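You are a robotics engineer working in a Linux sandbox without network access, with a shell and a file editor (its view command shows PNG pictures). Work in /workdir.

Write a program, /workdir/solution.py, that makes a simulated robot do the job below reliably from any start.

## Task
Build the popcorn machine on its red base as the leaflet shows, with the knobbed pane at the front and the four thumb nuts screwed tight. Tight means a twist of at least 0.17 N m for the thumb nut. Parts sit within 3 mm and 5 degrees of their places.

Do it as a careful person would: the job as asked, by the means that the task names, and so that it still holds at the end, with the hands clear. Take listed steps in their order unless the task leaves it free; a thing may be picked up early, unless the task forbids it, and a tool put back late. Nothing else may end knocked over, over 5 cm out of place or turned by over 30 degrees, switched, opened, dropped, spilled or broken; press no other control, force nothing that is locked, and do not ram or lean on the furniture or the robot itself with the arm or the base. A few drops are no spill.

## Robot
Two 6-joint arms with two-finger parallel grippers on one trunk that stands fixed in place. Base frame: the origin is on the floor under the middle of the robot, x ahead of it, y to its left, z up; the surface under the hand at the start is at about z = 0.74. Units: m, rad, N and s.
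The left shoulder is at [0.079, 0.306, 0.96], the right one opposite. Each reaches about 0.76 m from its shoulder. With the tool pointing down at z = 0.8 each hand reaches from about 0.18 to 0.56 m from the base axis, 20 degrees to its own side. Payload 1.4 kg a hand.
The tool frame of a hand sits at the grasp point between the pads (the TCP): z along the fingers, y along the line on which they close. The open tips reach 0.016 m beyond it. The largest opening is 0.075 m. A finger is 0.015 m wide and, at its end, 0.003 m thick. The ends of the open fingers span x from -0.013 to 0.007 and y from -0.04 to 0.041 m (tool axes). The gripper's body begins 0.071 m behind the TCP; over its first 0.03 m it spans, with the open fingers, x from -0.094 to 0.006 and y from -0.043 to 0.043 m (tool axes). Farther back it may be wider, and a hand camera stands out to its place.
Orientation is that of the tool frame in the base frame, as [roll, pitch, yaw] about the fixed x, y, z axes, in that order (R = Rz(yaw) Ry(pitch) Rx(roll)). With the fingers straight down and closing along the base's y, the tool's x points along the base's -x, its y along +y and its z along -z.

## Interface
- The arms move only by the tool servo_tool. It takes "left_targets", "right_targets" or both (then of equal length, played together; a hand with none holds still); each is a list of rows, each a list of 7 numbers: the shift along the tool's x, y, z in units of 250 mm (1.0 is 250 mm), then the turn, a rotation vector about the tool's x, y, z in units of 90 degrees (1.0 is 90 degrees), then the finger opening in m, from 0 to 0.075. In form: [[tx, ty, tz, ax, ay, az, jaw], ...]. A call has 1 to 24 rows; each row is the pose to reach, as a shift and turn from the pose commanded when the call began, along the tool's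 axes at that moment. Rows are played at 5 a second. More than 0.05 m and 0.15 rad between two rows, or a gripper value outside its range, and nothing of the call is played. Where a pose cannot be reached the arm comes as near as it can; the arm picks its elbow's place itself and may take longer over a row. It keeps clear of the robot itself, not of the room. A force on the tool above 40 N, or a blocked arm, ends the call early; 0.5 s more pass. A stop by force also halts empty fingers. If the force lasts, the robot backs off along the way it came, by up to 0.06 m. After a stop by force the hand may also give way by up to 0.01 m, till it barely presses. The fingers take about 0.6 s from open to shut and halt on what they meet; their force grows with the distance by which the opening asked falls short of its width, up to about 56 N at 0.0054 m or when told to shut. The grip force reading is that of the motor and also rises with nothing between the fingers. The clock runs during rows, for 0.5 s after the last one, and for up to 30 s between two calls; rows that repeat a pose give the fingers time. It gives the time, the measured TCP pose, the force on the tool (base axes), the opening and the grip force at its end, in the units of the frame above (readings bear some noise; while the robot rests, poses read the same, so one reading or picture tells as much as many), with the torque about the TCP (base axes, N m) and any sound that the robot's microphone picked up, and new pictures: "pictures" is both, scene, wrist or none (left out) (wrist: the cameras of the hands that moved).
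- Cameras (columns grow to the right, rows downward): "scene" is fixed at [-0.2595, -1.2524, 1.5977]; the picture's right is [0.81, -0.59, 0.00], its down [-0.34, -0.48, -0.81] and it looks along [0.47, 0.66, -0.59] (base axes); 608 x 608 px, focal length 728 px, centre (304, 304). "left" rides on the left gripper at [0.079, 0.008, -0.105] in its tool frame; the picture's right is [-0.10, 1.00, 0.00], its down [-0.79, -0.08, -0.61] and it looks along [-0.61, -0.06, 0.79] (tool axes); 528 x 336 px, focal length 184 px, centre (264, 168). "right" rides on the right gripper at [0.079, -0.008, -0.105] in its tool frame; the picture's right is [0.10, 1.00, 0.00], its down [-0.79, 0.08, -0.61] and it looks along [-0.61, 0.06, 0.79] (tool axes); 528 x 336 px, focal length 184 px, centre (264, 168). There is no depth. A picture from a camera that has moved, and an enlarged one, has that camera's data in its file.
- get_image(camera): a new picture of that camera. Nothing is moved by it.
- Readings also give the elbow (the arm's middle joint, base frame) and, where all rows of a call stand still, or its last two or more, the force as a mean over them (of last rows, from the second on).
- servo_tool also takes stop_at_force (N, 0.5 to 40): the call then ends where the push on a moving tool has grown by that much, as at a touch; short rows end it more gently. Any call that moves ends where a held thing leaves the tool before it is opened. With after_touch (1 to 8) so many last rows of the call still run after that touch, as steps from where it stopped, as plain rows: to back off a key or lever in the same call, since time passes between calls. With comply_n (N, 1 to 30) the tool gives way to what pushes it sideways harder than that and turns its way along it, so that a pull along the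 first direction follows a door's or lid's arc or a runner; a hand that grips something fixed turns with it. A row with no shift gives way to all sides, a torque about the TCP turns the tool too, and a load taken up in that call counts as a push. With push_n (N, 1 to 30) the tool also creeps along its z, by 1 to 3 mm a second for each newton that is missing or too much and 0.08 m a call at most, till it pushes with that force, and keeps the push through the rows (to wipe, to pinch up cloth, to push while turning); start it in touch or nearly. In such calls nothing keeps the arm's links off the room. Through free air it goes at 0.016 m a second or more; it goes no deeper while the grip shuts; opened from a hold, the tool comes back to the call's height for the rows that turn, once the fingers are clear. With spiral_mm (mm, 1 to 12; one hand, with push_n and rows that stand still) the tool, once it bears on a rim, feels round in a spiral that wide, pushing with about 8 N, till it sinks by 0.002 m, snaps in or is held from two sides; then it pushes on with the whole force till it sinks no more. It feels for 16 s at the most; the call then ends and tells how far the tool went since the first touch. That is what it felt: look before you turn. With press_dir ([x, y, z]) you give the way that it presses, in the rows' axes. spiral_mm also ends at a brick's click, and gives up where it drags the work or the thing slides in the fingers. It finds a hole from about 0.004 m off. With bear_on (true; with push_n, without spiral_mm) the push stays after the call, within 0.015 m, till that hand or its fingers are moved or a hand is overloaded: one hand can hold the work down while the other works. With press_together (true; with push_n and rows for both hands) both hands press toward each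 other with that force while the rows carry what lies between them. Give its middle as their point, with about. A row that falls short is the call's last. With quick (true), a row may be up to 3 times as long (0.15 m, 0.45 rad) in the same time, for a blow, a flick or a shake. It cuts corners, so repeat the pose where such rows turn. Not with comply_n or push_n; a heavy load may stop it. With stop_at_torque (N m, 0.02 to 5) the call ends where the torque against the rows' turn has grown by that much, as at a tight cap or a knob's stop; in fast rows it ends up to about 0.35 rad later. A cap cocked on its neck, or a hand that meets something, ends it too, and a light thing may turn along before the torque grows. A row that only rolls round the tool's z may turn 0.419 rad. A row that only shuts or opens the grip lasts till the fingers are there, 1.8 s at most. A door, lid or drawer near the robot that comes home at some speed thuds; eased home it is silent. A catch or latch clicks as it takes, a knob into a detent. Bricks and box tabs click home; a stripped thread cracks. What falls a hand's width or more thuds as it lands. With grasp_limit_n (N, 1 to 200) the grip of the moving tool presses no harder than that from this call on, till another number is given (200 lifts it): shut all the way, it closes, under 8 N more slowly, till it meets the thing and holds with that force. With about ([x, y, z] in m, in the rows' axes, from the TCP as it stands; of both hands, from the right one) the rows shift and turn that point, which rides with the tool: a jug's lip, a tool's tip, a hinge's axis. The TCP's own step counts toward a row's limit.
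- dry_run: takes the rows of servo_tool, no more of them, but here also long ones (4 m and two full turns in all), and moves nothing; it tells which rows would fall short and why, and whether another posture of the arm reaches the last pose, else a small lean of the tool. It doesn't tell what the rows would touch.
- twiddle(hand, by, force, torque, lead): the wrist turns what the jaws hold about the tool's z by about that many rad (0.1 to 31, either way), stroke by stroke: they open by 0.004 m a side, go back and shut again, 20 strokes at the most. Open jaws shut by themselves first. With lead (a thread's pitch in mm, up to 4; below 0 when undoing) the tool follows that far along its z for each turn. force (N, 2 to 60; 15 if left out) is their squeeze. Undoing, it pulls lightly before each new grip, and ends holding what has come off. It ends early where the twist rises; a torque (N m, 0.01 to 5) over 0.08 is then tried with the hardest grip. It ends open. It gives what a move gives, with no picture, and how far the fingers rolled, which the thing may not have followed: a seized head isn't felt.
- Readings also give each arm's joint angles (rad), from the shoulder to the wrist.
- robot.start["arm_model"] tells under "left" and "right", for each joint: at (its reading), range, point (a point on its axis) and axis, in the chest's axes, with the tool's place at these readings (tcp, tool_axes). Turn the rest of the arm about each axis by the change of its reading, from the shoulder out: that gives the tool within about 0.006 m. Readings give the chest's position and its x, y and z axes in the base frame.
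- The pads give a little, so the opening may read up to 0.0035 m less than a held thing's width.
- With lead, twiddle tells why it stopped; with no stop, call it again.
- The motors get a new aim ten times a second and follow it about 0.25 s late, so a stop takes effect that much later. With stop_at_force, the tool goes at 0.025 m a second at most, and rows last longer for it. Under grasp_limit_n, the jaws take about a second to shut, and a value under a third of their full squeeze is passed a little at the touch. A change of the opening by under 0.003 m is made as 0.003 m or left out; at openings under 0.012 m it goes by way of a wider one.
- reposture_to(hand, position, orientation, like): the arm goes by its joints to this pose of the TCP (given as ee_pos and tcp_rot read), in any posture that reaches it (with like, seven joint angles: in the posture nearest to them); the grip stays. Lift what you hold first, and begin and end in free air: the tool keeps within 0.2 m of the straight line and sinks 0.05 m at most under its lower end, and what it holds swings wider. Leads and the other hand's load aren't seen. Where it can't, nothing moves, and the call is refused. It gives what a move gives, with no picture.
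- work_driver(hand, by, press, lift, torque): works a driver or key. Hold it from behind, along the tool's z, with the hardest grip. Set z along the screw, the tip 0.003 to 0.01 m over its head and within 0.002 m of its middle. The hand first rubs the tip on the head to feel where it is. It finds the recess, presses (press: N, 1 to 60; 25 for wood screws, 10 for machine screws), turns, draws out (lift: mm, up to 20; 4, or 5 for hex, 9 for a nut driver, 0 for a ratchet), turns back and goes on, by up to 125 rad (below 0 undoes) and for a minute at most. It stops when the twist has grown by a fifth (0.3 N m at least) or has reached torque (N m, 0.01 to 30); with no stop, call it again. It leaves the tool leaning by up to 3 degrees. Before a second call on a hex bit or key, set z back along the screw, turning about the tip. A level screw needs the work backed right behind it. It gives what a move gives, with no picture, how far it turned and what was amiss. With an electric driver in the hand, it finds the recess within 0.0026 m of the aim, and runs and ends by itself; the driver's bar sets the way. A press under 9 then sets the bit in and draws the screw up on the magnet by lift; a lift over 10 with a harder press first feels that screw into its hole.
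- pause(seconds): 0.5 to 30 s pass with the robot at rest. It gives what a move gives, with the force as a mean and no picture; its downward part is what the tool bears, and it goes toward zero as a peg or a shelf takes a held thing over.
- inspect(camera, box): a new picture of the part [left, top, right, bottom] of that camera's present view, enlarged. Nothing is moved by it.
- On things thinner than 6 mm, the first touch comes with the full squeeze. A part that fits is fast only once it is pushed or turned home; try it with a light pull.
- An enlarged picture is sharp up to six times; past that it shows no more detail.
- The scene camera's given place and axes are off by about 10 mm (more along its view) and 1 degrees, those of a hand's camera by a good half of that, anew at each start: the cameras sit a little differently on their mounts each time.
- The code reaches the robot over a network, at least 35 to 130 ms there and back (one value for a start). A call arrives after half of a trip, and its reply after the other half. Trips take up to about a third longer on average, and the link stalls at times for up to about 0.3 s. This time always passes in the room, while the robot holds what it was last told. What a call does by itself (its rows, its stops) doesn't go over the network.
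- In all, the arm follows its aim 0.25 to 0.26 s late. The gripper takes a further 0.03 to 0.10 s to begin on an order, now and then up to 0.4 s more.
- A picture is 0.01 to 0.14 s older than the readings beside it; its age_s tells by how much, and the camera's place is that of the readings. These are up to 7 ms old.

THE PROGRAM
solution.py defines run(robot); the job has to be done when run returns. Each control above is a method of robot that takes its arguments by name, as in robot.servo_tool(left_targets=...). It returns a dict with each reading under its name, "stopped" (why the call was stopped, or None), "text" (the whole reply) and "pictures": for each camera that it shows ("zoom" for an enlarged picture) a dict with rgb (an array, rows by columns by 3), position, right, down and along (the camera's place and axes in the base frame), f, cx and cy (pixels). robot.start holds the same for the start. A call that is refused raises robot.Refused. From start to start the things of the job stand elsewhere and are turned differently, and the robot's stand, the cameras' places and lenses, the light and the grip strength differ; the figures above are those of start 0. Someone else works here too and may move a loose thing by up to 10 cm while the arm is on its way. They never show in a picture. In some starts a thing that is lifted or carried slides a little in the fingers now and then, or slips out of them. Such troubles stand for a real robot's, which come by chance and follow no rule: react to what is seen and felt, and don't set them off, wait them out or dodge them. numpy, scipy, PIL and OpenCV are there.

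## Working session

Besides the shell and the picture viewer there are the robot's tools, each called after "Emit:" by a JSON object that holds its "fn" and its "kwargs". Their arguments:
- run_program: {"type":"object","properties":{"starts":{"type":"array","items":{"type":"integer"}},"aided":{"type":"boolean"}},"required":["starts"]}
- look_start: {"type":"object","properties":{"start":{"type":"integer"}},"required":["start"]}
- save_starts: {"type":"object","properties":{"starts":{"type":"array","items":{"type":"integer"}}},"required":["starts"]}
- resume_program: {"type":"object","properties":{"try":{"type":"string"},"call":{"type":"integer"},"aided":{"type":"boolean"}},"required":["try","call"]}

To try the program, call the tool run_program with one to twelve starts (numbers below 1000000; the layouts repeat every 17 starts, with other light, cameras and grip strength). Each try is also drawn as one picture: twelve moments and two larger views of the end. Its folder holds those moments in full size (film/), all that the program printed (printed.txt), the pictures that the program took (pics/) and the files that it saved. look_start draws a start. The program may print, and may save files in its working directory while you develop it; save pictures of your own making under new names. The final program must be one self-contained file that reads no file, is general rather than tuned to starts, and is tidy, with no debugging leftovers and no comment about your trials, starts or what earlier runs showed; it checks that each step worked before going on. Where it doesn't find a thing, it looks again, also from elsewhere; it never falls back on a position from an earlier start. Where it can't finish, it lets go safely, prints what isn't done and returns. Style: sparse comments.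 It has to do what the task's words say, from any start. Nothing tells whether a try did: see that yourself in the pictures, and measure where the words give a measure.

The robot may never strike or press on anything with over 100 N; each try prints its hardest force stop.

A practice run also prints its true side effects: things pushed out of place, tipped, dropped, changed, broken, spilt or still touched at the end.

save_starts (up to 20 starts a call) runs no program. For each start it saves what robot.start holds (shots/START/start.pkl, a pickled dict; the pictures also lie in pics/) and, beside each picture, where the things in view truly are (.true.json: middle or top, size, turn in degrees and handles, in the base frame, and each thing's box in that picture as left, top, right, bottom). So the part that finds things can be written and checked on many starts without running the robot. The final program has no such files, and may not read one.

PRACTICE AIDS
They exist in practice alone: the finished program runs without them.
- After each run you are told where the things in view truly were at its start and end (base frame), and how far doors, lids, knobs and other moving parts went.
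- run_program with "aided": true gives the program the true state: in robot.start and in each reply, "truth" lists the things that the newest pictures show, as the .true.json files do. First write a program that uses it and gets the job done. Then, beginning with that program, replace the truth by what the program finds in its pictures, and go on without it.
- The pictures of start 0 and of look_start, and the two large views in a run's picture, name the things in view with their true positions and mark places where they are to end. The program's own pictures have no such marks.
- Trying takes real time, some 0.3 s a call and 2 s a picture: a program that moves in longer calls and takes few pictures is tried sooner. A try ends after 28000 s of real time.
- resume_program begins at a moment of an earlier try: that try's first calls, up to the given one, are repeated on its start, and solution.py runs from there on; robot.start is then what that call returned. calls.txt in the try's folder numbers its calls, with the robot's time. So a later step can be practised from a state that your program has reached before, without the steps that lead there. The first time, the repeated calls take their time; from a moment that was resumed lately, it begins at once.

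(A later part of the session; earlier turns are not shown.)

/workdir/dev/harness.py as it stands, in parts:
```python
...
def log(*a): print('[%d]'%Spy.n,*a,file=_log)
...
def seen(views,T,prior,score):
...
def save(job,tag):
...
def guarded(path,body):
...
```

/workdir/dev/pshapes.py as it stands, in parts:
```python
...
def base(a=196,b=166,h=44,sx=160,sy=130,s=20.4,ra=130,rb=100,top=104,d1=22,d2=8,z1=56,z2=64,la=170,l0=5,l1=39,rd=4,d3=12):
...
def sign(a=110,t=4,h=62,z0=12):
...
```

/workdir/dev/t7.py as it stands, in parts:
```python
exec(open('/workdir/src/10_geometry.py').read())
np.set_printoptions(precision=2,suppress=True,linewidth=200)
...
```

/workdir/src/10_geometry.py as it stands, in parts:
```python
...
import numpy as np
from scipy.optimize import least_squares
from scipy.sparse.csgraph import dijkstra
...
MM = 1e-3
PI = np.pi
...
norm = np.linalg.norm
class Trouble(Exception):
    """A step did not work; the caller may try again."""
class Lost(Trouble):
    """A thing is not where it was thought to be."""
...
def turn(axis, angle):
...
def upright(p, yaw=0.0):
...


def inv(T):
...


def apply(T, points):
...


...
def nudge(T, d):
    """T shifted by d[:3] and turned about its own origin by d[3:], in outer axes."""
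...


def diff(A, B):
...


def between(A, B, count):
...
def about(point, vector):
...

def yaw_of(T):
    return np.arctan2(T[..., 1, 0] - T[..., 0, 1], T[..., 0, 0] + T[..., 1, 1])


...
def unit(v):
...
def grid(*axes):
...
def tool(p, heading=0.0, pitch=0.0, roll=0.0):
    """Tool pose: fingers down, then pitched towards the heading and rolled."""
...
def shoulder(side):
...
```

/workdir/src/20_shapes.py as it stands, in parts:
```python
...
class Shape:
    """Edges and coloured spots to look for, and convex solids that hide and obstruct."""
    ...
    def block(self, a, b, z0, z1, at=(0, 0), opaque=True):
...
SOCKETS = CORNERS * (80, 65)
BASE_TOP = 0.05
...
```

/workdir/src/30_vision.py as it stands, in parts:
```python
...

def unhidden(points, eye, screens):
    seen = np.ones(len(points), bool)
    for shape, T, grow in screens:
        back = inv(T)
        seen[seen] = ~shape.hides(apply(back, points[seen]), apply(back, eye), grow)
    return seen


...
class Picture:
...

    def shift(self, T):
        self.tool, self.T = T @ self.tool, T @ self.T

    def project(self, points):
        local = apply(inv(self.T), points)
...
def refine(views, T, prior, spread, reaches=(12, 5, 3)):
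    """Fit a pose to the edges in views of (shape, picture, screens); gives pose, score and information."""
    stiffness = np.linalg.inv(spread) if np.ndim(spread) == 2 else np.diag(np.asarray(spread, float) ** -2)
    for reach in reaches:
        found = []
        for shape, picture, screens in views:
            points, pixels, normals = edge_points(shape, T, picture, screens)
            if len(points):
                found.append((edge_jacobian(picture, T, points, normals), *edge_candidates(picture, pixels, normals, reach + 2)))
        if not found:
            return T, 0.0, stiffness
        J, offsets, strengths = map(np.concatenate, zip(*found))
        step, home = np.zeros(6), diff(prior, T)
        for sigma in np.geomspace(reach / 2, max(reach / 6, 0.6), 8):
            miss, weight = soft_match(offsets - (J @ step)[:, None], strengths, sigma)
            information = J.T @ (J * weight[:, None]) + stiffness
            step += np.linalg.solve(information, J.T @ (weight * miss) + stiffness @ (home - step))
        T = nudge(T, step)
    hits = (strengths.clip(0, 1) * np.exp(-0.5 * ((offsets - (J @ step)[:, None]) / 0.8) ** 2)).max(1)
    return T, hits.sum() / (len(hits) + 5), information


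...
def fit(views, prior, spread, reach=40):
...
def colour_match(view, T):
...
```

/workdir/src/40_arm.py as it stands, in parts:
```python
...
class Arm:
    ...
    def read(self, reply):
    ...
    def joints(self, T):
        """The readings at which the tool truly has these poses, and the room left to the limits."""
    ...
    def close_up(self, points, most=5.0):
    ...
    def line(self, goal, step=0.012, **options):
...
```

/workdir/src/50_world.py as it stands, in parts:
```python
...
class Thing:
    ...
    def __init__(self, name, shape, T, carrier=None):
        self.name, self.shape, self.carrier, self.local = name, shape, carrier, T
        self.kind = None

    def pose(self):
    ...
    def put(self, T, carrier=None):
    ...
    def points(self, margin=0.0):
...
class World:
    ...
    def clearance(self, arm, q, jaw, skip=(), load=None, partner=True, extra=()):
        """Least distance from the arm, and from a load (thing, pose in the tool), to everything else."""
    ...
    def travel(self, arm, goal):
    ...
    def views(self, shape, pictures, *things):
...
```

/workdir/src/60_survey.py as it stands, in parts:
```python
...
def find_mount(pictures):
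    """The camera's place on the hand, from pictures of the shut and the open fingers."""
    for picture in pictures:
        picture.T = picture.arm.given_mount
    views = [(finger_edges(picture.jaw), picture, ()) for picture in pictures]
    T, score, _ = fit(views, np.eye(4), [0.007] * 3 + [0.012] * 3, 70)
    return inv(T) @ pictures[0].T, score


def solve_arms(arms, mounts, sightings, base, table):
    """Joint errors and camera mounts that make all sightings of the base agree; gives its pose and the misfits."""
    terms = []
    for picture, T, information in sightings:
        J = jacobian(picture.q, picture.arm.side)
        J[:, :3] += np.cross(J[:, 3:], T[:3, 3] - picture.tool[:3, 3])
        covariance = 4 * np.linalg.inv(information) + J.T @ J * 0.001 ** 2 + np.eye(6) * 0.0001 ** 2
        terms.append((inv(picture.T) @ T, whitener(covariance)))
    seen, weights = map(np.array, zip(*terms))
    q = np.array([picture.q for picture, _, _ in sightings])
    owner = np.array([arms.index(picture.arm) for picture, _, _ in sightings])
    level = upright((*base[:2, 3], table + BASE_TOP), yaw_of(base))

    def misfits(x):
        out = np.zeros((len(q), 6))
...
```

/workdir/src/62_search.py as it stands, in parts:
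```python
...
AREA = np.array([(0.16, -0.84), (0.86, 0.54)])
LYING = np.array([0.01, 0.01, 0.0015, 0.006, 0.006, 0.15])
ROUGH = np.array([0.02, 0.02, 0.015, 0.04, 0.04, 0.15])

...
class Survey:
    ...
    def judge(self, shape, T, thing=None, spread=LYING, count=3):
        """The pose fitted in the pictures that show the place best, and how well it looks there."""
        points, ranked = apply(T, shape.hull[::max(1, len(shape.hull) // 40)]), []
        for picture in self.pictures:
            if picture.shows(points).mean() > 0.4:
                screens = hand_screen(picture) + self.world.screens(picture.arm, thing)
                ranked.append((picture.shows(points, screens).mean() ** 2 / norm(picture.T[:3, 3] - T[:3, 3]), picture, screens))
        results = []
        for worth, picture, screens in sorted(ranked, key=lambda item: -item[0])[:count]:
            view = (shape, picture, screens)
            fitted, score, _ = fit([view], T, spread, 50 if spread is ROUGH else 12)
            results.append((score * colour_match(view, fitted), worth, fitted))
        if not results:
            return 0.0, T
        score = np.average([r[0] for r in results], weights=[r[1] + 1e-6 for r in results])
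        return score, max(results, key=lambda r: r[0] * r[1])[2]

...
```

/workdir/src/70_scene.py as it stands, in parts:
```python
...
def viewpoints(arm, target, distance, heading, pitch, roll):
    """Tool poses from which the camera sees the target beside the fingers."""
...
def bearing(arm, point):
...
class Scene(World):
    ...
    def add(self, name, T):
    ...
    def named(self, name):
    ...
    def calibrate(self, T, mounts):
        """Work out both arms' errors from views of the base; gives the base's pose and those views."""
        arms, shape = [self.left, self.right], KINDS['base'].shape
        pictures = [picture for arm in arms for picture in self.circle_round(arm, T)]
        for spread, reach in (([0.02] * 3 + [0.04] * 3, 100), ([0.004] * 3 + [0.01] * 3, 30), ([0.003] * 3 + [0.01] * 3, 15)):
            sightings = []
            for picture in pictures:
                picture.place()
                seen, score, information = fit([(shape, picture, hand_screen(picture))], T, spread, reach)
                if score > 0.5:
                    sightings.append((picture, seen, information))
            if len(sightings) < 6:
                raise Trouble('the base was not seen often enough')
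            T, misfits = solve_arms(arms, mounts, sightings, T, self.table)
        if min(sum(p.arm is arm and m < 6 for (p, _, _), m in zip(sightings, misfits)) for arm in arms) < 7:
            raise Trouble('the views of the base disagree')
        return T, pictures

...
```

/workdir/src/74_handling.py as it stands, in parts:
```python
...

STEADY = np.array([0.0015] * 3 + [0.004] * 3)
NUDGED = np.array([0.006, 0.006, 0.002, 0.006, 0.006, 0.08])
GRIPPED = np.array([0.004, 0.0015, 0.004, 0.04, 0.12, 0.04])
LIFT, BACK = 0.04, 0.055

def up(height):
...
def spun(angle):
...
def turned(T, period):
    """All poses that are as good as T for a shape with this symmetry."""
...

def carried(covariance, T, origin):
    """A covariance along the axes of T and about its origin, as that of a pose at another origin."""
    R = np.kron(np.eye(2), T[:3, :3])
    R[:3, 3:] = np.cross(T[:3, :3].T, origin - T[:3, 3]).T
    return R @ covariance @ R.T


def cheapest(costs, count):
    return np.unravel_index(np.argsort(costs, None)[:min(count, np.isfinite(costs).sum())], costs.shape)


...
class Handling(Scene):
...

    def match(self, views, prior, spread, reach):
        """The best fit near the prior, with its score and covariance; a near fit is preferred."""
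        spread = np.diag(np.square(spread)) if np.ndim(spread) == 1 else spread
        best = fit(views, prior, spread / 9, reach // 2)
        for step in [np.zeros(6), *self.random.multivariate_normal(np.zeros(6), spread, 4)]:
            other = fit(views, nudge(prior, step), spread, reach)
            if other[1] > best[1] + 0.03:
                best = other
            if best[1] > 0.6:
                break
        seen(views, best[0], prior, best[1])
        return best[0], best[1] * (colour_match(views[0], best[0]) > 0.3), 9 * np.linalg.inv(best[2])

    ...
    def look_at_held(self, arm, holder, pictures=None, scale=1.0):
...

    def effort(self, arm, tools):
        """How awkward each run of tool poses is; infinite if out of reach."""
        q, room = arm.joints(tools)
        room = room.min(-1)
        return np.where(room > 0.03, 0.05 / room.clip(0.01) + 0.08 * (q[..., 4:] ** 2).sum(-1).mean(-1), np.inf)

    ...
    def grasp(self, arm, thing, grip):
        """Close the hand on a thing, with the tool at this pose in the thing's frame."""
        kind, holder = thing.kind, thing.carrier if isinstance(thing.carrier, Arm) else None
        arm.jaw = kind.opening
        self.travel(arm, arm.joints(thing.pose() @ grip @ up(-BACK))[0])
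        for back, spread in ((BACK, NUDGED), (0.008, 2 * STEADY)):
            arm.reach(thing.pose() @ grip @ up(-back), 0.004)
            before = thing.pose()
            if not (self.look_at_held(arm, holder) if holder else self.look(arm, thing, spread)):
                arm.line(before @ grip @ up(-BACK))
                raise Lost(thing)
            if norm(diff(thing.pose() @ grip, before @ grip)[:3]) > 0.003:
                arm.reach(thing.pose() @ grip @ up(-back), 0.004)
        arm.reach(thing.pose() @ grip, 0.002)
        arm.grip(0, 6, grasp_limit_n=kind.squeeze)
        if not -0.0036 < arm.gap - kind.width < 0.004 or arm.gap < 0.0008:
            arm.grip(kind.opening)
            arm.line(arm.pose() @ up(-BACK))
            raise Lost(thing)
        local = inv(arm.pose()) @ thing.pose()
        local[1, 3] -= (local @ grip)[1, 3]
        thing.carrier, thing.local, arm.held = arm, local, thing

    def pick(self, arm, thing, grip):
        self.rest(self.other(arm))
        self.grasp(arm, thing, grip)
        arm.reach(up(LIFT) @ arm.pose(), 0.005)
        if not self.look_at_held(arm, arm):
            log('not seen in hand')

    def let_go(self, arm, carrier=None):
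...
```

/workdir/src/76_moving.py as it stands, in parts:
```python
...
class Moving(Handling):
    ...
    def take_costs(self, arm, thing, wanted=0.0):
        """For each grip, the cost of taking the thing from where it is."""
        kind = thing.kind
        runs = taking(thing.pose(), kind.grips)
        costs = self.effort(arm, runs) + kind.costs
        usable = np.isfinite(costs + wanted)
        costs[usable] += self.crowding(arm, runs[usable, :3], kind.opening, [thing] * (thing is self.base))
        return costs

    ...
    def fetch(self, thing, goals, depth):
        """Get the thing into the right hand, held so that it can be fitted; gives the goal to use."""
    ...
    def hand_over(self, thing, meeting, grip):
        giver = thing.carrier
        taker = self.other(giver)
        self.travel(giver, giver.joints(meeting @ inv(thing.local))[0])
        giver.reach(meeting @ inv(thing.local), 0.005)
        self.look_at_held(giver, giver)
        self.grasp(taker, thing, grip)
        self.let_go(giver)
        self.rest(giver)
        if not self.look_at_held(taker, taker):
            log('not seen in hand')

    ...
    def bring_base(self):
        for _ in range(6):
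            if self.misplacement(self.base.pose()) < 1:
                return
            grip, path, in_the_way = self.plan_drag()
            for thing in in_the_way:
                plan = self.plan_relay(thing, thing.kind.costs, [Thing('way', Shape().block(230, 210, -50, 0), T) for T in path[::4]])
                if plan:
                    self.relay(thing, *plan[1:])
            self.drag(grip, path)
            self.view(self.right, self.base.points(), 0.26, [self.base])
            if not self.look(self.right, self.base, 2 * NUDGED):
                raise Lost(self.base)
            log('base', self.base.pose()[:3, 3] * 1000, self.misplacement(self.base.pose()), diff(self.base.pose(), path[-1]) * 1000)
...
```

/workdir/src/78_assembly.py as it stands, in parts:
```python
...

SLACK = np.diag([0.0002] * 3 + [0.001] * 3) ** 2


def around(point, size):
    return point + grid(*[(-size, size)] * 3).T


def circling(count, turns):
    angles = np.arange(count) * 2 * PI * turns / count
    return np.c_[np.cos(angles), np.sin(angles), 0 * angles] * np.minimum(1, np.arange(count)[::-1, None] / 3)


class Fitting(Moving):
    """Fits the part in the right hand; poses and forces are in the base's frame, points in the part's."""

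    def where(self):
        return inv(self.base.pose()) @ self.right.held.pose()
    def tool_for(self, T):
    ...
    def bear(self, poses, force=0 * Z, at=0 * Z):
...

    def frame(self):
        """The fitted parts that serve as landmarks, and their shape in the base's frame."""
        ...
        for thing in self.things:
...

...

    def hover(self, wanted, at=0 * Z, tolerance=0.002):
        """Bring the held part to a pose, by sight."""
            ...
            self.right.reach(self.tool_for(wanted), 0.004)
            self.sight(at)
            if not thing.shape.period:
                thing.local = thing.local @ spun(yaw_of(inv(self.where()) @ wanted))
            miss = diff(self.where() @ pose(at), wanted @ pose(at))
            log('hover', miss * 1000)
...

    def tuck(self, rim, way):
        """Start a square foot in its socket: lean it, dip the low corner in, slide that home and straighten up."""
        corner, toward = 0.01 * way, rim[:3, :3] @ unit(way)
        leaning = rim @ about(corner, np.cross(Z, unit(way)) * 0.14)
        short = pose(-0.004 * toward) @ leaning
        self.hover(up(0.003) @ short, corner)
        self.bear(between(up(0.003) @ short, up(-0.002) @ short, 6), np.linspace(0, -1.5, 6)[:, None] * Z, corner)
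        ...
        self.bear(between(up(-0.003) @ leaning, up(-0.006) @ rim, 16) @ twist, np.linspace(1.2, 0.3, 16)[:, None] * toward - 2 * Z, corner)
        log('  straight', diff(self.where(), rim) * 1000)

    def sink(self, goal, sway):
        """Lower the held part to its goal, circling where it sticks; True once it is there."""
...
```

```bash
cd /workdir && cat runs/024_start7/log.txt | cut -c1-170
```

```text
[333]    fit 0333_1 post/r 0.71 0.58 [-0.   0.2  0.2 -6.   4.2 -0.4]
[333]    fit 0333_2 frame/r 0.69 0.50 [-0.1  0.6  0.4  0.  -0.5  0.6]
[335]    fit 0335_3 post/l 0.68 0.32 [  2.   -2.4  -0.7  -1.8   1.5 -11. ]
[335]    fit 0335_4 frame/l 0.78 0.98 [-0.3 -0.3  0.6  0.  -2.7  8.9]
[335]    sight [-0.2 -0.8  0.2 -0.  -2.2  8.3] [1.8 1.9 2.  7.7 7.3 7.2] [ 2.   2.7  2.3 12.6 12.5 12.3]
[335] hover [  1.2   0.3  -4.2  -2.7 -13.6  -8.3]
[338]    fit 0338_5 post/r 0.72 0.60 [-0.   0.1  0.3 -5.5  4.4 -1.8]
[338]    fit 0338_6 frame/r 0.72 0.50 [ 0.6  0.1 -0.1  3.1  4.2 -3.9]
[340]    fit 0340_7 post/l 0.68 0.36 [  2.1  -2.1  -1.1   1.9  -2.2 -10.2]
[340]    fit 0340_8 frame/l 0.78 0.98 [-0.1 -0.7  0.9 -3.5  1.5  6.3]
[340]    sight [-0.7 -0.8  1.  -6.6 -2.7 10.2] [ 2.6  4.4  4.3 21.4 18.8 18.2] [ 1.9  2.6  2.1 12.6 12.4 12.1]
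[340] hover [  1.    0.7  -2.4   9.  -14.6 -10.8]
[341]   landed [ 5.1  1.3 -2.3] [-0.7 -0.7  0. ] [ 1.1  0.9 -2.5]
[342]   slid [-0.9 -1.7 -2.7]
[343]   straight [ 0.6 -0.1 -7.2 11.8 -5.5  8.9]
[344]   sunk [ 0.1 -0.  -1.3  7.7 -4.4  6.7]
[344] RESULT True
[346]    fit 0346_9 post/r 0.78 0.57 [-0.3 -0.3  0.2  0.4  4.8 -1.8]
[346]    fit 0346_10 frame/r 0.70 0.98 [ 0.4  0.6 -1.1 -4.3 -0.7  2. ]
[348]    fit 0348_11 post/l 0.73 0.47 [ 1.6 -1.4  1.8  1.1 -0.1 -4.7]
[348]    fit 0348_12 frame/l 0.72 0.98 [-0.2 -0.1 -3.2 -5.7 -6.9  0.3]
[348]    sight [-0.6 -0.7 -2.2 -1.4 -6.2 -1.6] [ 3.7  4.6  4.2 17.8 14.6 21.2] [ 2.5  3.1  2.4 14.1 12.8 14. ]
[348] seen [ 0.2  0.  -0.1 -0.2 -7.1  6.5]
[349] [([0.52, -0.21, 0.849], 0, -126.0)]
[354]    fit 0354_13 post/r 0.71 0.59 [  1.    1.7  -0.1   9.4  -8.9 -17.2]
[354]    fit 0354_14 frame/r 0.85 0.50 [-0.2  0.4  0.2  3.4  4.3 -4.2]
[356]    fit 0356_15 post/l 0.80 0.36 [ 0.7 -2.7 -0.4 -4.5  5.  -0.5]
[356]    fit 0356_16 frame/l 0.77 0.98 [ 0.7  1.6 -0.3  2.5 -7.1 -3.8]
[356]    sight [  0.9   1.2  -0.6  -0.9 -11.5   0.4] [ 4.4  5.8  5.9 21.1 18.7 18.5] [ 1.9  2.5  2.  12.5 12.2 11.7]
[356] hover [ -1.3   0.3   2.8  10.8  12.5 -13. ]
[359]    fit 0359_17 post/r 0.70 0.59 [ 0.3  0.5  0.1  1.4 -0.7 -5.1]
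[359]    fit 0359_18 frame/r 0.83 0.50 [-0.4  0.  -0.3  1.5  2.4 -0.4]
[361]    fit 0361_19 post/l 0.80 0.42 [  1.2  -4.6  -1.4 -12.1   6.1 -31.1]
[361]    fit 0361_20 frame/l 0.78 0.98 [  0.1  -0.4   1.1   4.9 -10.7  28.6]
[361]    sight [  0.4  -0.4   1.4   3.5 -13.2  29. ] [ 4.3  6.   5.8 21.  18.6 18.5] [ 2.6  3.7  3.6 32.4 33.2 15.8]
[361] hover [  1.1   1.5  -0.2  23.7  -9.  -32.3]
[364]    fit 0364_21 post/r 0.70 0.60 [-0.  -0.   0.  -2.4  1.5  2.1]
[364]    fit 0364_22 frame/r 0.75 0.50 [-0.7  0.4 -0.1  0.7  1.2 -0.5]
[366]    fit 0366_23 post/l 0.81 0.46 [ 0.6 -3.  -0.  -4.2  4.5 -1.2]
[366]    fit 0366_24 frame/l 0.74 0.98 [ -1.5   3.4   0.4 -17.  -21.2 -25. ]
[366]    sight [ -0.8   3.1   0.5 -17.8 -22.5 -24.6] [1.3 2.1 1.9 7.5 6.8 6.8] [ 1.9  2.6  2.  12.7 12.3 11.6]
[366] hover [ 1.3  2.1 -0.8  2.4 -9.6  2.8]
[369]    fit 0369_25 post/r 0.71 0.63 [-0.4 -0.7  0.1 -6.5  3.5  5.6]
[369]    fit 0369_26 frame/r 0.73 0.50 [ 0.2  0.5  0.8  0.2 -0.7 -0.1]
[371]    fit 0371_27 post/l 0.81 0.47 [ 0.5 -3.2 -1.2 -0.5  0.7 -4.5]
[371]    fit 0371_28 frame/l 0.73 0.98 [ -0.6   2.5   2.1 -16.3 -13.8 -14.3]
[371]    sight [ -0.8   2.    1.3 -16.5 -13.1 -14.3] [1.3 2.  1.9 7.4 6.6 6.6] [ 1.8  2.4  1.9 12.8 12.3 11.6]
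[371] hover [ 0.4 -0.7 -2.8 -8.1 -7.2 13.2]
[372]   landed [ 0.6 -1.9 -1.2] [-0.7  0.7  0. ] [ 0.7  0.5 -3.4]
[373]   slid [-0.1 -1.1 -4.8]
[374]   straight [  1.3   0.6 -13.6   4.2 -11.5   0.4]
[375]   sunk [-0.1  0.1  1.1  4.7  3.1 -0.7]
[375] RESULT True
[377]    fit 0377_29 post/r 0.70 0.56 [-1.6 -2.7 -0.5 -9.8  7.7  9.6]
[377]    fit 0377_30 frame/r 0.61 0.99 [ 0.   0.  -0.2 -1.3 -1.1  0.9]
[379]    fit 0379_31 post/l 0.75 0.48 [  2.9  -0.4   1.3   8.6  -8.6 -22.5]
[379]    fit 0379_32 frame/l 0.80 0.98 [ -2.2  -2.4  -0.8 -22.4  -3.5   5.9]
[379]    sight [ -2.3  -2.5  -0.6 -21.1  -2.4   5.1] [1.7 2.2 1.5 7.5 6.9 7.5] [ 3.2  4.5  3.5 35.3 32.6 22.1]
[379] seen [ 0.2  0.4 -0.7  3.3 -5.1  9.3]
[380] [([0.52, -0.211, 0.849], 1, -125.0)]
[385]    fit 0385_33 post/r 0.74 0.60 [  2.1   4.2  -0.4  32.5 -16.7   7.7]
[385]    fit 0385_34 frame/r 0.73 0.50 [ 0.3 -0.1  0.2  1.5  2.  -2.2]
[387]    fit 0387_35 post/l 0.76 0.42 [  1.7  -4.9   1.1 -13.4  14.2 -25.3]
[387]    fit 0387_36 frame/l 0.75 0.98 [  0.7   3.9  -4.9   3.4 -26.3   5.9]
[387]    sight [  0.4   3.9  -5.1   1.9 -28.3   8. ] [ 5.   5.6  5.7 21.4 18.6 19. ] [ 2.6  3.6  3.8 33.1 32.1 17.3]
[387] hover [ 1.  -2.7 -0.2 -6.5 12.   1.8]
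[390]    fit 0390_37 post/r 0.73 0.60 [-0.2 -0.3 -0.  -2.6  1.7  0.5]
[390]    fit 0390_38 frame/r 0.61 0.50 [-0.3 -0.  -0.2  0.3  0.7 -0.5]
[392]    fit 0392_39 post/l 0.76 0.34 [  2.2  -5.6  -0.7 -12.    9.1 -29.5]
[392]    fit 0392_40 frame/l 0.77 0.98 [ -2.3   2.2   1.7 -17.1 -13.5   6.9]
[392]    sight [ -2.    2.2   1.9 -17.5 -14.3   7.4] [1.4 2.1 2.  7.8 7.4 7.5] [ 2.8  4.   3.8 33.2 32.5 17.3]
[392] hover [ 1.8 -0.1 -0.2  2.8  1.  -7.3]
[393]   landed [2.  3.6 0.5] [-0.7 -0.7  0. ] [ 1.8  2.1 -3.2]
[394]   slid [-1.3 -1.3 -3.8]
[395]   straight [  0.7  -0.5  -8.5   4.4 -16.4  -3.4]
[396]   sunk [-0.3 -0.5  1.5 -6.7 -8.9 -6.2]
[396] RESULT True
[398]    fit 0398_41 post/r 0.75 0.56 [ -1.7  -3.4  -0.1 -23.6  12.9  -1.8]
[398]    fit 0398_42 frame/r 0.69 0.50 [ 0.2  0.1  0.3 -1.1 -2.   1.1]
[400]    fit 0400_43 post/l 0.76 0.46 [  2.9  -1.4   1.2   4.2  -5.5 -22.2]
[400]    fit 0400_44 frame/l 0.77 0.99 [ -3.   -1.1   1.3 -29.9  -0.9  -0.7]
[400]    sight [ -3.1  -1.2   1.  -28.8   1.1  -1.9] [1.8 2.2 1.5 7.1 6.2 7.2] [ 3.3  4.5  3.5 35.1 32.9 21.8]
[400] seen [  0.5   0.2  -0.4  -4.6 -29.5  -7.6]
[401] [([0.522, -0.21, 0.849], 1, -126.0)]
[406]    fit 0406_45 post/r 0.68 0.66 [  4.1   6.6  -0.2  42.8 -30.1  -1. ]
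[406]    fit 0406_46 frame/r 0.86 0.50 [ 0.2 -0.2 -0.1  0.2  0.4 -0.5]
[408]    fit 0408_47 post/l 0.78 0.38 [  0.5  -5.6  -1.5 -21.   15.5 -58.6]
[408]    fit 0408_48 frame/l 0.77 0.98 [  2.2   1.6  -1.3   1.4 -22.4  32. ]
[408]    sight [  2.    1.7  -1.2   1.1 -22.8  32.5] [1.4 2.  1.9 7.5 6.8 6.8] [ 2.7  3.7  3.5 32.6 32.8 15.7]
[408] hover [ -3.6   2.    3.9  10.4  44.1 -15.8]
[411]    fit 0411_49 post/r 0.77 0.68 [-0.1 -0.3  0.2 -7.7  2.7  3.8]
[411]    fit 0411_50 frame/r 0.78 0.50 [-1.4  1.1  0.6  5.3  7.4 -5.3]
[413]    fit 0413_51 post/l 0.76 0.39 [  1.1  -5.6  -1.   -9.8   7.9 -15.9]
[413]    fit 0413_52 frame/l 0.77 0.98 [ -2.5   4.4   1.8 -14.6 -15.9 -19. ]
[413]    sight [ -1.    3.3   1.2 -20.  -23.2 -13.7] [ 2.9  5.5  5.1 21.1 16.8 15.4] [ 1.9  2.5  2.  12.8 12.4 12.1]
[413] hover [-0.8  0.8  0.3 -1.3  3.6 17. ]
[414]   landed [ 0.6 -2.9  1.3] [-0.7  0.7  0. ] [ 2.2  1.9 -4.4]
[415]   slid [-0.8 -0.8 -4.6]
[416]   straight [  0.1   1.1 -12.    2.1 -14.3  11.8]
[417]   sunk [-0.8  0.4  2.6  1.9 -5.5  3.3]
[418]   sunk [-0.7  0.   2.3 -0.6 -1.1  5.1]
[419]   sunk [-0.6  0.1  1.6 -1.6 -1.1  1.3]
[419] RESULT True
[421]    fit 0421_53 post/r 0.73 0.58 [-0.1 -0.4  0.1 -0.1  2.5 -3.2]
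[421]    fit 0421_54 frame/r 0.75 0.99 [ 0.   0.  -0.  -1.4 -1.9  1.2]
[423]    fit 0423_55 post/l 0.75 0.44 [  0.8  -4.2   2.5  -6.3   7.1 -26.4]
[423]    fit 0423_56 frame/l 0.76 0.98 [ -0.3  -0.3  -2.2 -13.8 -16.8   4.7]
[423]    sight [ -0.3  -0.3  -2.2 -12.4 -15.    3.5] [2.9 2.8 1.5 7.2 6.3 7.5] [ 3.3  4.5  5.4 35.5 33.  22.5]
[423] seen [-0.2  1.1  1.7 -4.1 -4.3 -3.6]
[424] [([0.521, -0.21, 0.849], 1, -126.0)]
```

```bash
cd /workdir && python - <<'EOF'
p='/workdir/src/10_geometry.py';s=open(p).read()
s=s.replace("from scipy.optimize","from scipy.linalg import block_diag\nfrom scipy.optimize")
s=s.replace('''def yaw_of(T):''','''def lever(offset):
    """Takes a small shift and turn about one point to the same about a point this far from it."""
    return np.block([[np.eye(3), np.cross(offset, np.eye(3))], [np.zeros((3, 3)), np.eye(3)]])


def yaw_of(T):''')
open(p,'w').write(s)
p='/workdir/src/30_vision.py';s=open(p).read()
s=s.replace('''    def shift(self, T):
        self.tool, self.T = T @ self.tool, T @ self.T

''','')
s=s.replace('''    """Fit a pose to the edges in views of (shape, picture, screens); gives pose, score and information."""
    stiffness = np.linalg.inv(spread) if np.ndim(spread) == 2 else np.diag(np.asarray(spread, float) ** -2)
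''','''    """Fit a pose to the edges in views of (shape, picture, screens); gives pose, score and the edges' normal equations."""
    stiffness = np.linalg.inv(spread)
''').replace("            return T, 0.0, stiffness\n","            return T, 0.0, np.zeros((6, 6)), np.zeros(6)\n")
s=s.replace('''            information = J.T @ (J * weight[:, None]) + stiffness
            step += np.linalg.solve(information, J.T @ (weight * miss) + stiffness @ (home - step))
''','''            information = J.T @ (J * weight[:, None])
            step += np.linalg.solve(information + stiffness, J.T @ (weight * miss) + stiffness @ (home - step))
''').replace("(len(hits) + 5), information\n","(len(hits) + 5), information, stiffness @ diff(T, prior)\n")
s=s.replace('''    stiffness = np.linalg.inv(spread) if np.ndim(spread) == 2 else np.diag(np.asarray(spread, float) ** -2)
    solve = np.linalg.solve(J.T @ J / len(J) + stiffness * 4,''','''    solve = np.linalg.solve(J.T @ J / len(J) + 4 * np.linalg.inv(spread),''')
s=s.replace('''def unhidden(''','''def spread_of(shift, angle):
    """The covariance of a pose, from how far it may be shifted (mm) and turned (mrad) along each axis."""
    return np.diag(np.r_[np.ones(3) * shift, np.ones(3) * angle] * MM) ** 2


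def unhidden(''')
open(p,'w').write(s)
p='/workdir/src/60_survey.py';s=open(p).read()
s=s.replace("T, score, _ = fit(views, np.eye(4), [0.007] * 3 + [0.012] * 3, 70)","T, score = fit(views, np.eye(4), spread_of(7, 12), 70)[:2]")
s=s.replace("4 * np.linalg.inv(information) +","4 * np.linalg.inv(information + np.eye(6) * 1e4) +")
open(p,'w').write(s)
p='/workdir/src/62_search.py';s=open(p).read()
s=s.replace("LYING = np.array([0.01, 0.01, 0.0015, 0.006, 0.006, 0.15])","LYING = spread_of((10, 10, 1.5), (6, 6, 150))").replace("ROUGH = np.array([0.02, 0.02, 0.015, 0.04, 0.04, 0.15])","ROUGH = spread_of((20, 20, 15), (40, 40, 150))")
s=s.replace("fitted, score, _ = fit([view], T, spread, 50 if spread is ROUGH else 12)","fitted, score = fit([view], T, spread, 50 if spread is ROUGH else 12)[:2]")
open(p,'w').write(s)
p='/workdir/src/70_scene.py';s=open(p).read()
s=s.replace("(([0.02] * 3 + [0.04] * 3, 100), ([0.004] * 3 + [0.01] * 3, 30), ([0.003] * 3 + [0.01] * 3, 15))","((spread_of(20, 40), 100), (spread_of(4, 10), 30), (spread_of(3, 10), 15))")
s=s.replace("seen, score, information = fit(","seen, score, information, _ = fit(")
open(p,'w').write(s)
p='/workdir/src/50_world.py';s=open(p).read()
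s=s.replace("        self.kind = None\n","        self.kind = self.grip = None\n")
open(p,'w').write(s)

p='/workdir/src/74_handling.py';s=open(p).read()
s=s.replace('''STEADY = np.array([0.0015] * 3 + [0.004] * 3)
NUDGED = np.array([0.006, 0.006, 0.002, 0.006, 0.006, 0.08])
GRIPPED = np.array([0.004, 0.0015, 0.004, 0.04, 0.12, 0.04])
''','''STEADY = spread_of(3, 4)
NUDGED = spread_of((6, 6, 2), (6, 6, 80))
GRIPPED = spread_of((4, 0.8, 4), (12, 80, 12))
''')
a=s.index('def carried');b=s.index('def cheapest')
s=s[:a]+'''def around(point, size):
    return point + grid(*[(-size, size)] * 3).T


def in_hand(thing):
    """Where a held thing is expected, centred and square between the pads, and how far it may be from there."""
    hand, pinch = thing.carrier.pose(), thing.local @ thing.grip
    T = hand @ pose(-pinch[1, 3] * Y) @ about(pinch[:3, 3], np.cross(pinch[:3, 1], Y)) @ thing.local
    carry = lever(T[:3, 3] - hand[:3, 3]) @ np.kron(np.eye(2), hand[:3, :3])
    return T, carry @ GRIPPED @ carry.T


'''+s[b:]
a=s.index('    def match');b=s.index('    def effort')
s=s[:a]+'''    def match(self, views, prior, spread, reach=40):
        """The best fit near the prior, or None if the pictures do not show the thing."""
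        best = fit(views, prior, spread / 4, reach // 2)
        for step in [np.zeros(6), *self.random.multivariate_normal(np.zeros(6), spread, 4)]:
            other = fit(views, nudge(prior, step), spread, reach)
            if other[1] > best[1] + 0.03:
                best = other
            if best[1] > 0.6:
                break
        seen(views, best[0], prior, best[1])
        return best if best[1] > 0.38 and colour_match(views[0], best[0]) > 0.15 else None

    def look(self, arm, thing, spread=NUDGED):
        """Move the thing's estimate to where the arm's camera shows it; False if it does not."""
        pictures, prior = [arm.close_up(thing.points(0.012))], thing.pose()
        if isinstance(thing.carrier, Arm):
            prior, spread = in_hand(thing)
            spread = spread + (arm is not thing.carrier) * 2 * STEADY
        found = self.match(self.views(thing.shape, pictures, thing), prior, spread, 50)
        if found:
            thing.put(found[0], thing.carrier)
        return bool(found)

    def view(self, arm, points, distance=0.24, things=(), across=0 * Z):
        """Take the camera to where it looks down on points of these things, unhindered and across a given line."""
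        draw, target = self.random.uniform, points.mean(0)
        pitch, far = draw(-0.4, 0.9, 1500), draw(0.9, 2, 1500)
        T = viewpoints(arm, target, far * distance, bearing(arm, target) + draw(-1.2, 1.2, 1500), pitch, draw(-0.8, 0.8, 1500))
        q, eyes = arm.joints(T)[0], (T @ arm.mount)[:, :3, 3]
        costs = 0.5 * (self.effort(arm, T[:, None]) + pitch) + 0.2 * norm(q - arm.q, axis=1) + 1.5 * far + 2 * (unit(eyes - target) @ across) ** 2
        best = cheapest(costs, 150)[0]
        best = best[self.clearance(arm, q[best], arm.jaw) > 0.04] if len(best) else best
        if not len(best):
            raise Trouble('no view for the %s arm' % arm.name)
        screens = self.screens(arm, *things)
        hidden = np.array([1 - unhidden(points, eye, screens).mean() for eye in eyes[best]])
        self.travel(arm, q[best[np.argmin(costs[best] + 3 * hidden)]])

'''+s[b:]
s=s.replace("kind, holder = thing.kind, thing.carrier if isinstance(thing.carrier, Arm) else None\n        arm.jaw = kind.opening","kind = thing.kind\n        arm.jaw = kind.opening")
s=s.replace("(0.008, 2 * STEADY)","(0.008, STEADY + NUDGED / 16)").replace("if not (self.look_at_held(arm, holder) if holder else self.look(arm, thing, spread)):","if not self.look(arm, thing, spread):")
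s=s.replace('''        local = inv(arm.pose()) @ thing.pose()
        local[1, 3] -= (local @ grip)[1, 3]
        thing.carrier, thing.local, arm.held = arm, local, thing
''','''        thing.put(thing.pose(), arm)
        thing.grip, arm.held = grip, thing
        thing.put(in_hand(thing)[0], arm)
''').replace("self.look_at_held(arm, arm)","self.look(arm, thing)")
open(p,'w').write(s)
p='/workdir/src/76_moving.py';s=open(p).read()
s=s.replace("self.look_at_held(giver, giver)","self.look(giver, thing)").replace("self.look_at_held(taker, taker)","self.look(taker, thing)").replace("self.base, 2 * NUDGED","self.base, 4 * NUDGED")
open(p,'w').write(s)

p='/workdir/src/78_assembly.py';s=open(p).read()
s=s.replace("SLACK = np.diag([0.0002] * 3 + [0.001] * 3) ** 2","SLACK = spread_of(0.15, 1.5)\nPLACED = spread_of(3, 30)").replace('''def around(point, size):
    return point + grid(*[(-size, size)] * 3).T


''','')
a=s.index('    def frame');b=s.index('    def hover')
s=s[:a]+'''    def frame(self, but):
        """The fitted parts that serve as landmarks, and their shape in the base's frame."""
        parts, shape = [self.base], Shape().add(self.base.shape)
        for thing in self.things:
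            if thing.carrier is self.base and thing.name in ('post', 'roof') and thing is not but:
                parts.append(thing)
                shape.add(thing.shape, thing.local)
        return parts, shape

    def sight(self, thing, at=0 * Z):
        """Measure a part and the base with both cameras; the left camera's own error is worked out with them."""
        parts, shape = self.frame(thing)
        level = upright((*self.base.pose()[:2, 3], self.table + BASE_TOP), yaw_of(self.base.pose()))
        bodies = ((thing.shape, [thing], *(in_hand(thing) if self.right.held is thing else (thing.pose(), PLACED))), (shape, parts, level, STEADY))
        total, pulls = np.linalg.inv(block_diag(bodies[0][3], STEADY, 2 * STEADY)), np.zeros(18)
        focus, shown = apply(thing.pose(), at), set()
        for arm in (self.right, self.left):
            pictures = [arm.close_up(np.concatenate([part.points(0.008) for part in (*parts, thing)])), arm.close_up(around(focus, 0.025))]
            for k, (outline, owners, prior, spread) in enumerate(bodies):
                depends = np.c_[np.kron(np.eye(2)[k], np.eye(6)), lever(prior[:3, 3] - focus) * (arm is self.left)]
                found = self.match(self.views(outline, pictures, *owners), prior, spread + 2 * STEADY * (arm is self.left))
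                if found:
                    T, _, information, pull = found
                    damped = depends.T @ np.linalg.inv(4 * np.eye(6) + information @ SLACK)
                    total += damped @ information @ depends
                    pulls += damped @ (pull + information @ diff(T, prior))
                    shown.add(k)
        for k in {0, 1} - shown:
            raise Lost(bodies[k][1][0])
        steps = np.linalg.solve(total, pulls)
        log('   sight', diff(nudge(bodies[0][2], steps[:6]), thing.pose()) * 1000, diff(nudge(level, steps[6:12]), self.base.pose()) * 1000, steps[12:] * 1000)
        self.base.put(nudge(level, steps[6:12]))
        thing.put(nudge(bodies[0][2], steps[:6]), thing.carrier)

'''+s[b:]
s=s.replace("            self.sight(at)\n","            self.sight(thing, at)\n")
s=s.replace('''                thing.local = thing.local @ spun(yaw_of(inv(self.where()) @ wanted))
''','''                respin = spun(yaw_of(inv(self.where()) @ wanted))
                thing.local, thing.grip = thing.local @ respin, inv(respin) @ thing.grip
''')
s=s.replace('''    def sink(''','''    def catch(self, T, corner, way, bias=0 * Z):
        """Land a corner beside its groove and push it across till it drops in."""
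        spot, sunk = apply(T, corner), up(-0.003) @ T
        self.bear(between(self.where(), sunk, 5), np.linspace(0, 1, 5)[:, None] * (bias - Z), corner)
        for push in np.arange(0.15, 3, 0.3):
            moved = apply(self.where(), corner) - spot
            log('  catch', round(push, 1), round(moved @ way * 1000, 1), moved * 1000)
            if moved[2] < -0.0035 or moved @ way > 0.008:
                break
            sunk = pose((moved @ way + 0.001) * way) @ up(-0.003) @ T
            self.bear([sunk] * 2, bias + push * way - 1.5 * Z, corner)
        return moved @ way < 0.006

    def slot(self, rim, half, dip, way, shove):
        """Start a plate in its grooves: first the end under the hand, then the other."""
        grip = self.right.held.grip
        end = np.sign(grip[0, 3] - 0.02 * grip[0, 2])
        first, along, across = end * half * X, end * rim[:3, 0], way * rim[:3, 1]
        start = pose(-0.002 * along - 0.002 * across) @ rim @ about(first, 0.12 * end * Y)
        self.hover(up(0.003) @ start, first)
        if not self.catch(start, first, across):
            return False
        start = pose(0.001 * along) @ rim @ about(-first, dip / (2 * half) * end * Y) @ about(first, 0.001 / half * way * end * Z)
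        self.bear(between(self.where(), start @ about(first, 0.0015 / half * end * Y), 5))
        self.sight(self.right.held, -first)
        log('  second', (apply(self.where(), -first) - apply(start, -first)) * 1000, (apply(self.where(), first) - apply(rim, first)) * 1000, along, across)
        return self.catch(start, -first, across, shove * along)

    def sink(''')
s=s.replace('''    def tuck(self, rim, way):
        """Start a square foot in its socket: lean it, dip the low corner in, slide that home and straighten up."""
        corner, toward = 0.01 * way, rim[:3, :3] @ unit(way)
        leaning = rim @ about(corner, np.cross(Z, unit(way)) * 0.14)
''','''    def tuck(self, rim, way):
        """Start a square foot in its socket: lean it, dip the low corner in, slide that home and straighten up."""
        corner = 0.01 * turn(2, yaw_of(self.right.held.grip) + way * PI / 4) @ -X * 2 ** 0.5
        toward = rim[:3, :3] @ unit(corner)
        leaning = rim @ about(corner, np.cross(Z, unit(corner)) * 0.14)
''').replace("turn(2, yaw_of(self.right.held.grip) + way * PI / 4) @ -X * 2 ** 0.5","(np.cross(self.right.held.grip[:3, 1], Z) + way * self.right.held.grip[:3, 1])")
s=s.replace('''        log('  straight', diff(self.where(), rim) * 1000)
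''','''        log('  straight', diff(self.where(), rim) * 1000)
        return norm(diff(self.where(), rim)[:2]) < 0.004
''')
open(p,'w').write(s)
EOF
cat > src/80_job.py <<'EOF'


# ---------------------------------------------------------------- the job

class Job(Fitting):
    def seat(self, goal, depth):
        """Fit the held part at its goal, which lies this far below where it first meets its seat."""
        arm, thing, rim = self.right, self.right.held, up(depth) @ goal
        self.travel(arm, arm.joints(self.tool_for(up(0.02) @ rim))[0])
        foot = thing.shape.hull[thing.shape.hull[:, 2] < 0.005]
        watched = apply(self.base.pose() @ up(0.003) @ rim, foot)
        self.view(self.left, watched, 0.2, [thing], unit(watched.mean(0) - (arm.pose() @ arm.mount)[:3, 3]))
        self.hover(up(0.015) @ rim, tolerance=0.005)
        for way in (1, -1, 1, -1):
            if thing.name == 'post':
                started = self.tuck(rim, way)
            elif thing.kind.passable:
                started = self.slot(rim, thing.shape.hull[:, 0].max(), min(0.008, depth / 3), way, 0.8 * (thing.name == 'sign'))
            else:
                self.hover(up(0.004) @ rim)
                started = True
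            if started and self.sink(goal, 1 if thing.kind.level > 0.06 else 4):
                return
            self.bear(between(self.where(), up(0.008) @ rim, 4 + int(depth / 0.01)))
        raise Trouble('the %s did not go in' % thing.name)

    def install(self, name, at, depth, yaw=0.0):
        thing = min((thing for thing in self.named(name) if thing.carrier is not self.base), key=lambda thing: thing.pose()[0, 3])
        goal = self.fetch(thing, turned(upright(np.array(at) * MM, yaw), thing.shape.period), depth * MM)
        self.seat(goal, depth * MM)
        self.let_go(self.right, self.base)
        self.sight(thing)
        log('PLACED', name, diff(thing.local, goal) * 1000)
        if name == 'post':
            thing.local = goal
EOF
cat > dev/w_a.py <<'EOF'
def body(job,robot):
    for k,s in enumerate(sorted(SOCKETS,key=lambda s:-norm(apply(job.base.pose(),np.r_[s,0]*MM)-shoulder(-1)))):
        job.install('post',(*s,-27),27);save(job,'post%d'%k)
    job.install('narrow pane',(80,0,0),130,PI/2);save(job,'pane0')
run=guarded('022_start7/cp_drag.pkl',body)
EOF
./build.sh w_a.py; python -c "
exec(open('/workdir/dev/load.py').read())
print(lever(np.array([1.,0,0]))@np.array([0,0,0,0,0,1.]), np.cross(tool((0,0,0),0,.3)[:3,1],Z))"
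```

```text
1904
[0. 1. 0. 0. 0. 1.] [1. 0. 0.]
```

Emit:
{"fn": "resume_program", "kwargs": {"try": "022_start7", "call": 301, "aided": true}}

```text
start 7: the program ran to its end; ended at 505 s after 153 calls; force stops 1, the hardest at 68 N; side effects: pm post0 is still touched; picture: runs/025_start7/film.png
truly, at the start (base frame, m): popcorn machine base middle [0.574, -0.171, 0.792], turned -108.0 degrees; steel pan middle [0.383, -0.592, 0.75], turned 5.0 degrees; heater ring middle [0.351, -0.47, 0.751], turned -53.0 degrees; popping pot middle [0.685, -0.371, 0.764], turned -122.0 degrees; brass stirrer middle [0.353, -0.232, 0.757], turned 79.0 degrees; popping pot lid middle [0.488, -0.381, 0.755], turned -95.0 degrees; corner post middle [0.44, 0.205, 0.833], turned -90.0 degrees; corner post middle [0.5, 0.205, 0.833], turned -90.0 degrees; corner post middle [0.56, 0.205, 0.833], turned -90.0 degrees; corner post middle [0.62, 0.205, 0.833], turned -90.0 degrees; wide pane middle [0.63, 0.05, 0.809], turned -90.0 degrees; narrow pane middle [0.58, 0.05, 0.809], turned -90.0 degrees; narrow pane middle [0.53, 0.05, 0.809], turned -90.0 degrees; serving pane middle [0.474, 0.05, 0.809], turned -90.0 degrees; machine roof middle [0.618, -0.587, 0.754], turned 108.0 degrees; popcorn sign middle [0.43, 0.05, 0.784], turned -90.0 degrees
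truly, at the end (base frame, m): popcorn machine base middle [0.418, -0.235, 0.792], turned -126.0 degrees; steel pan middle [0.419, -0.237, 0.798], turned 54.0 degrees; heater ring middle [0.421, -0.236, 0.802], turned 15.0 degrees; popping pot middle [0.421, -0.235, 0.837], turned -136.0 degrees; popping pot lid middle [0.425, -0.235, 0.874], turned -87.0 degrees; corner post middle [0.521, -0.227, 0.867], turned -123.0 degrees; corner post middle [0.5, 0.205, 0.833], turned -90.0 degrees; corner post middle [0.56, 0.205, 0.833], turned -90.0 degrees; corner post middle [0.62, 0.205, 0.833], turned -90.0 degrees; wide pane middle [0.63, 0.05, 0.809], turned -90.0 degrees; narrow pane middle [0.58, 0.05, 0.809], turned -90.0 degrees; narrow pane middle [0.53, 0.05, 0.809], turned -90.0 degrees; serving pane middle [0.474, 0.05, 0.809], turned -90.0 degrees; machine roof middle [0.618, -0.587, 0.754], turned 108.0 degrees; kernel cup middle [0.344, -0.086, 0.761], turned 116.0 degrees; thumb nut middle [0.326, 0.19, 0.748], turned -125.0 degrees
```

```bash
cd /workdir && grep -v " fit " runs/025_start7/log.txt | cut -c1-170; grep " fit " runs/025_start7/log.txt | awk '$5<0.6' | cut -c1-120
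```

```text
[301] direct post 1.68
[301] relay post left 1.39 [320.5  19.  737.6] [  0.   0. 130.] [-0.  -0.3 -0.9]
[317] direct post 0.85
[340]    sight [-1.4 -2.  -0.8 -8.4  5.2  0.8] [ 0.3  2.  -0.5 -1.2 -0.   1.5] [ 0.2 -2.8  1.   0.2 -1.6 -1.9]
[340] hover [ 3.7  1.3  8.3  8.4 -3.4 -0.3]
[347]    sight [ -2.4  -2.5  -1.  -18.6  19.2  -5.4] [ 0.5  0.4 -0.5  1.2 -1.1  0.5] [-0.3 -3.2  1.5 -0.6 -0.6 -1. ]
[347] hover [  3.2   1.5   7.4   6.7 -18.4 -10.1]
[354]    sight [ -8.1 -10.9  -1.  -83.3  61.2  -2.9] [ 0.7 -1.8  0.1  0.2 -0.4 -0.4] [-0.9 -1.4  1.3 -0.4 -0.5 -0.5]
[354] hover [  2.1   1.7   5.5  12.4 -69.8   0.9]
[361]    sight [ -7.5 -10.   -0.2 -75.   54.5  -2.5] [ 0.5 -1.3  0.4  0.   0.1 -0.3] [-1.4 -0.   1.  -0.9 -0.5 -0.4]
[361] hover [  2.1   2.    4.2  11.7 -64.8   2.6]
[368]    sight [ -11.9  -16.3    3.5 -122.8   89.   -11.9] [ 0.9 -2.3  0.8  1.   1.6  0.6] [-2.3  2.2  0.3 -1.  -2.  -0.5]
[368] hover [ -2.6  -3.7  12.5  -1.1 -89.3   7. ]
[375]    sight [ -4.8  -5.7   1.8 -49.6  38.9  -7.2] [-0.3  1.9 -0.4 -0.1 -1.6  0.7] [-1.8  0.5  0.6 -1.  -0.2 -0.9]
[375] hover [ -1.   -1.7  14.3  -3.8 -22.4  11. ]
[382]    sight [ -6.5  -9.3   1.3 -70.2  48.8  -7.9] [-0.8  0.3 -0.2 -0.4  0.3  0.3] [-0.9  0.2  0.9 -0.7  0.  -0.8]
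[382] hover [ -1.1  -1.2  13.5   3.3 -37.4  16.4]
[389]    sight [ -10.7  -14.     0.6 -106.1   78.2  -15.8] [-1.8  1.9 -0.  -0.4 -0.4  1.2] [ 1.  -1.8  0.9 -1.  -0.1 -2.1]
[389] hover [ -1.    1.5  10.4   7.5 -69.   20. ]
[390]   landed [-19.    2.4  10.6] [-0.7 -0.7  0. ] [ 1.  -1.8 -6.3]
[391]   slid [-30.9  -0.6   7.4]
[392]   straight [-30.4   1.7  12.6  36.9 102.9  69.6]
[400]    sight [ -10.7  -16.7    2.5 -161.6  107.1   21.1] [ 4.6  5.8  1.1  0.9 -1.1  0.8] [-3.9 -7.8 -0.2 -2.7  0.8 -2.8]
[400] hover [   8.     8.7    7.3   34.1 -128.6   49.1]
[407]    sight [ -15.3  -20.9    1.3 -108.8   83.8    2.1] [-4.7 -5.   0.8 -0.4  0.4 -0.7] [ 0.8 -2.6 -0.9 -1.7  0.3 -1.9]
[407] hover [   9.3   10.8    6.1   36.6 -100.5   19.3]
[414]    sight [ -12.4  -17.1   -5.9 -104.5   72.3   -0.1] [-3.4 -2.1 -5.9 -1.2  1.8 -0.4] [ 4.  -0.4  5.4  0.2 -1.4 -1.2]
[414] hover [ 10.3  12.3   3.5  49.8 -98.    9.1]
[421]    sight [ -7.3 -10.2   1.8 -69.1  50.3   5.7] [ 1.7  0.8  6.2  0.9 -1.1  1.1] [ 2.4 -1.5 -0.9 -0.4 -0.3 -2. ]
[421] hover [ 11.4  10.3  -3.8  38.5 -74.8  -2.1]
[422]   landed [ 1.4  7.7 -2.3] [-0.7  0.7  0. ] [-2.2 -0.7 -3. ]
[423]   slid [-3.   7.  -3.4]
[424]   straight [ -5.3   8.5  -1.9  44.8  18.5 -14.5]
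[432]    sight [ -8.3 -11.3   4.4 -86.4  55.5 -12.7] [ 0.   0.8 -1.6 -0.5  0.7  0.1] [ 2.5 -2.   0.7  0.4 -0.5 -1.8]
[432] hover [  18.     0.2   -1.     1.4 -114.3  -21.9]
[439]    sight [ -8.8 -12.4   3.5 -83.4  62.1  -4.5] [ 0.9  0.1  1.5  0.6 -1.  -0. ] [ 1.6 -2.1 -0.9 -1.1  0.8 -1.8]
[439] hover [  17.4   -3.    -3.   -16.4 -114.8  -12.8]
[446]    sight [ -9.2 -12.9   4.3 -90.3  60.7 -11.6] [ 0.4 -0.8 -0.9 -0.2  0.2 -0.8] [ 1.3 -1.   0.1 -0.2  0.4 -0.1]
[446] hover [  17.2   -6.    -0.4  -21.6 -119.9  -11. ]
[453]    sight [ -7.5 -15.7  -0.4 -85.4  39.9  -0.3] [ 0.2 -2.2  0.3  0.3  0.2 -1.4] [ 1.3  1.1 -0.3  1.2  0.6  0.9]
[453] hover [  20.6   -6.8  -11.6 -124.  -181.8  -34.4]
[454]   ! servo_tool {'stopped': 'stopped in row 4 (right hand): the force on the tool passed its limit at 68 N (the readings are from after the stop); the commanded pose
[454] Traceback (most recent call last):
  File "solution.py", line 1897, in run
    try: body(job,robot)
         ~~~~^^^^^^^^^^^
  File "solution.py", line 1902, in body
    job.install('post',(*s,-27),27);save(job,'post%d'%k)
    ~~~~~~~~~~~^^^^^^^^^^^^^^^^^^^^
  File "solution.py", line 1833, in install
    self.seat(goal, depth * MM)
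    ~~~~~~~~~^^^^^^^^^^^^^^^^^^
  File "solution.py", line 1819, in seat
    started = self.tuck(rim, way)
  File "solution.py", line 1756, in tuck
    self.bear(between(up(0.003) @ short, up(-0.002) @ short, 6), np.linspace(0, -1.5, 6)[:, None] * Z, corner)
    ~~~~~~~~~^^^^^^^^^^^^^^^^^^^^^^^^^^^^^^^^^^^^^^^^^^^^^^^^^^^^^^^^^^^^^^^^^^^^^^^^^^^^^^^^^^^^^^^^^^^^^^^^^
  File "solution.py", line 1699, in bear
    raise Trouble('the right arm was stopped')
<run_path>.Trouble: the right arm was stopped

[387]    fit 0387_36 frame/r 0.00 0.50 [-0.6 -0.8 -0.9 -0.1  0.1 -0. ]
[398]    fit 0398_40 frame/r 0.00 0.50 [0. 0. 0. 0. 0. 0.]
[405]    fit 0405_44 frame/r 0.00 0.50 [0. 0. 0. 0. 0. 0.]
[412]    fit 0412_48 frame/r 0.00 0.50 [0. 0. 0. 0. 0. 0.]
[419]    fit 0419_52 frame/r 0.00 0.50 [0. 0. 0. 0. 0. 0.]
[430]    fit 0430_56 frame/r 0.00 0.50 [0. 0. 0. 0. 0. 0.]
[437]    fit 0437_60 frame/r 0.00 0.50 [0. 0. 0. 0. 0. 0.]
[444]    fit 0444_64 frame/r 0.00 0.50 [0. 0. 0. 0. 0. 0.]
[451]    fit 0451_68 frame/r 0.00 0.50 [0. 0. 0. 0. 0. 0.]
```

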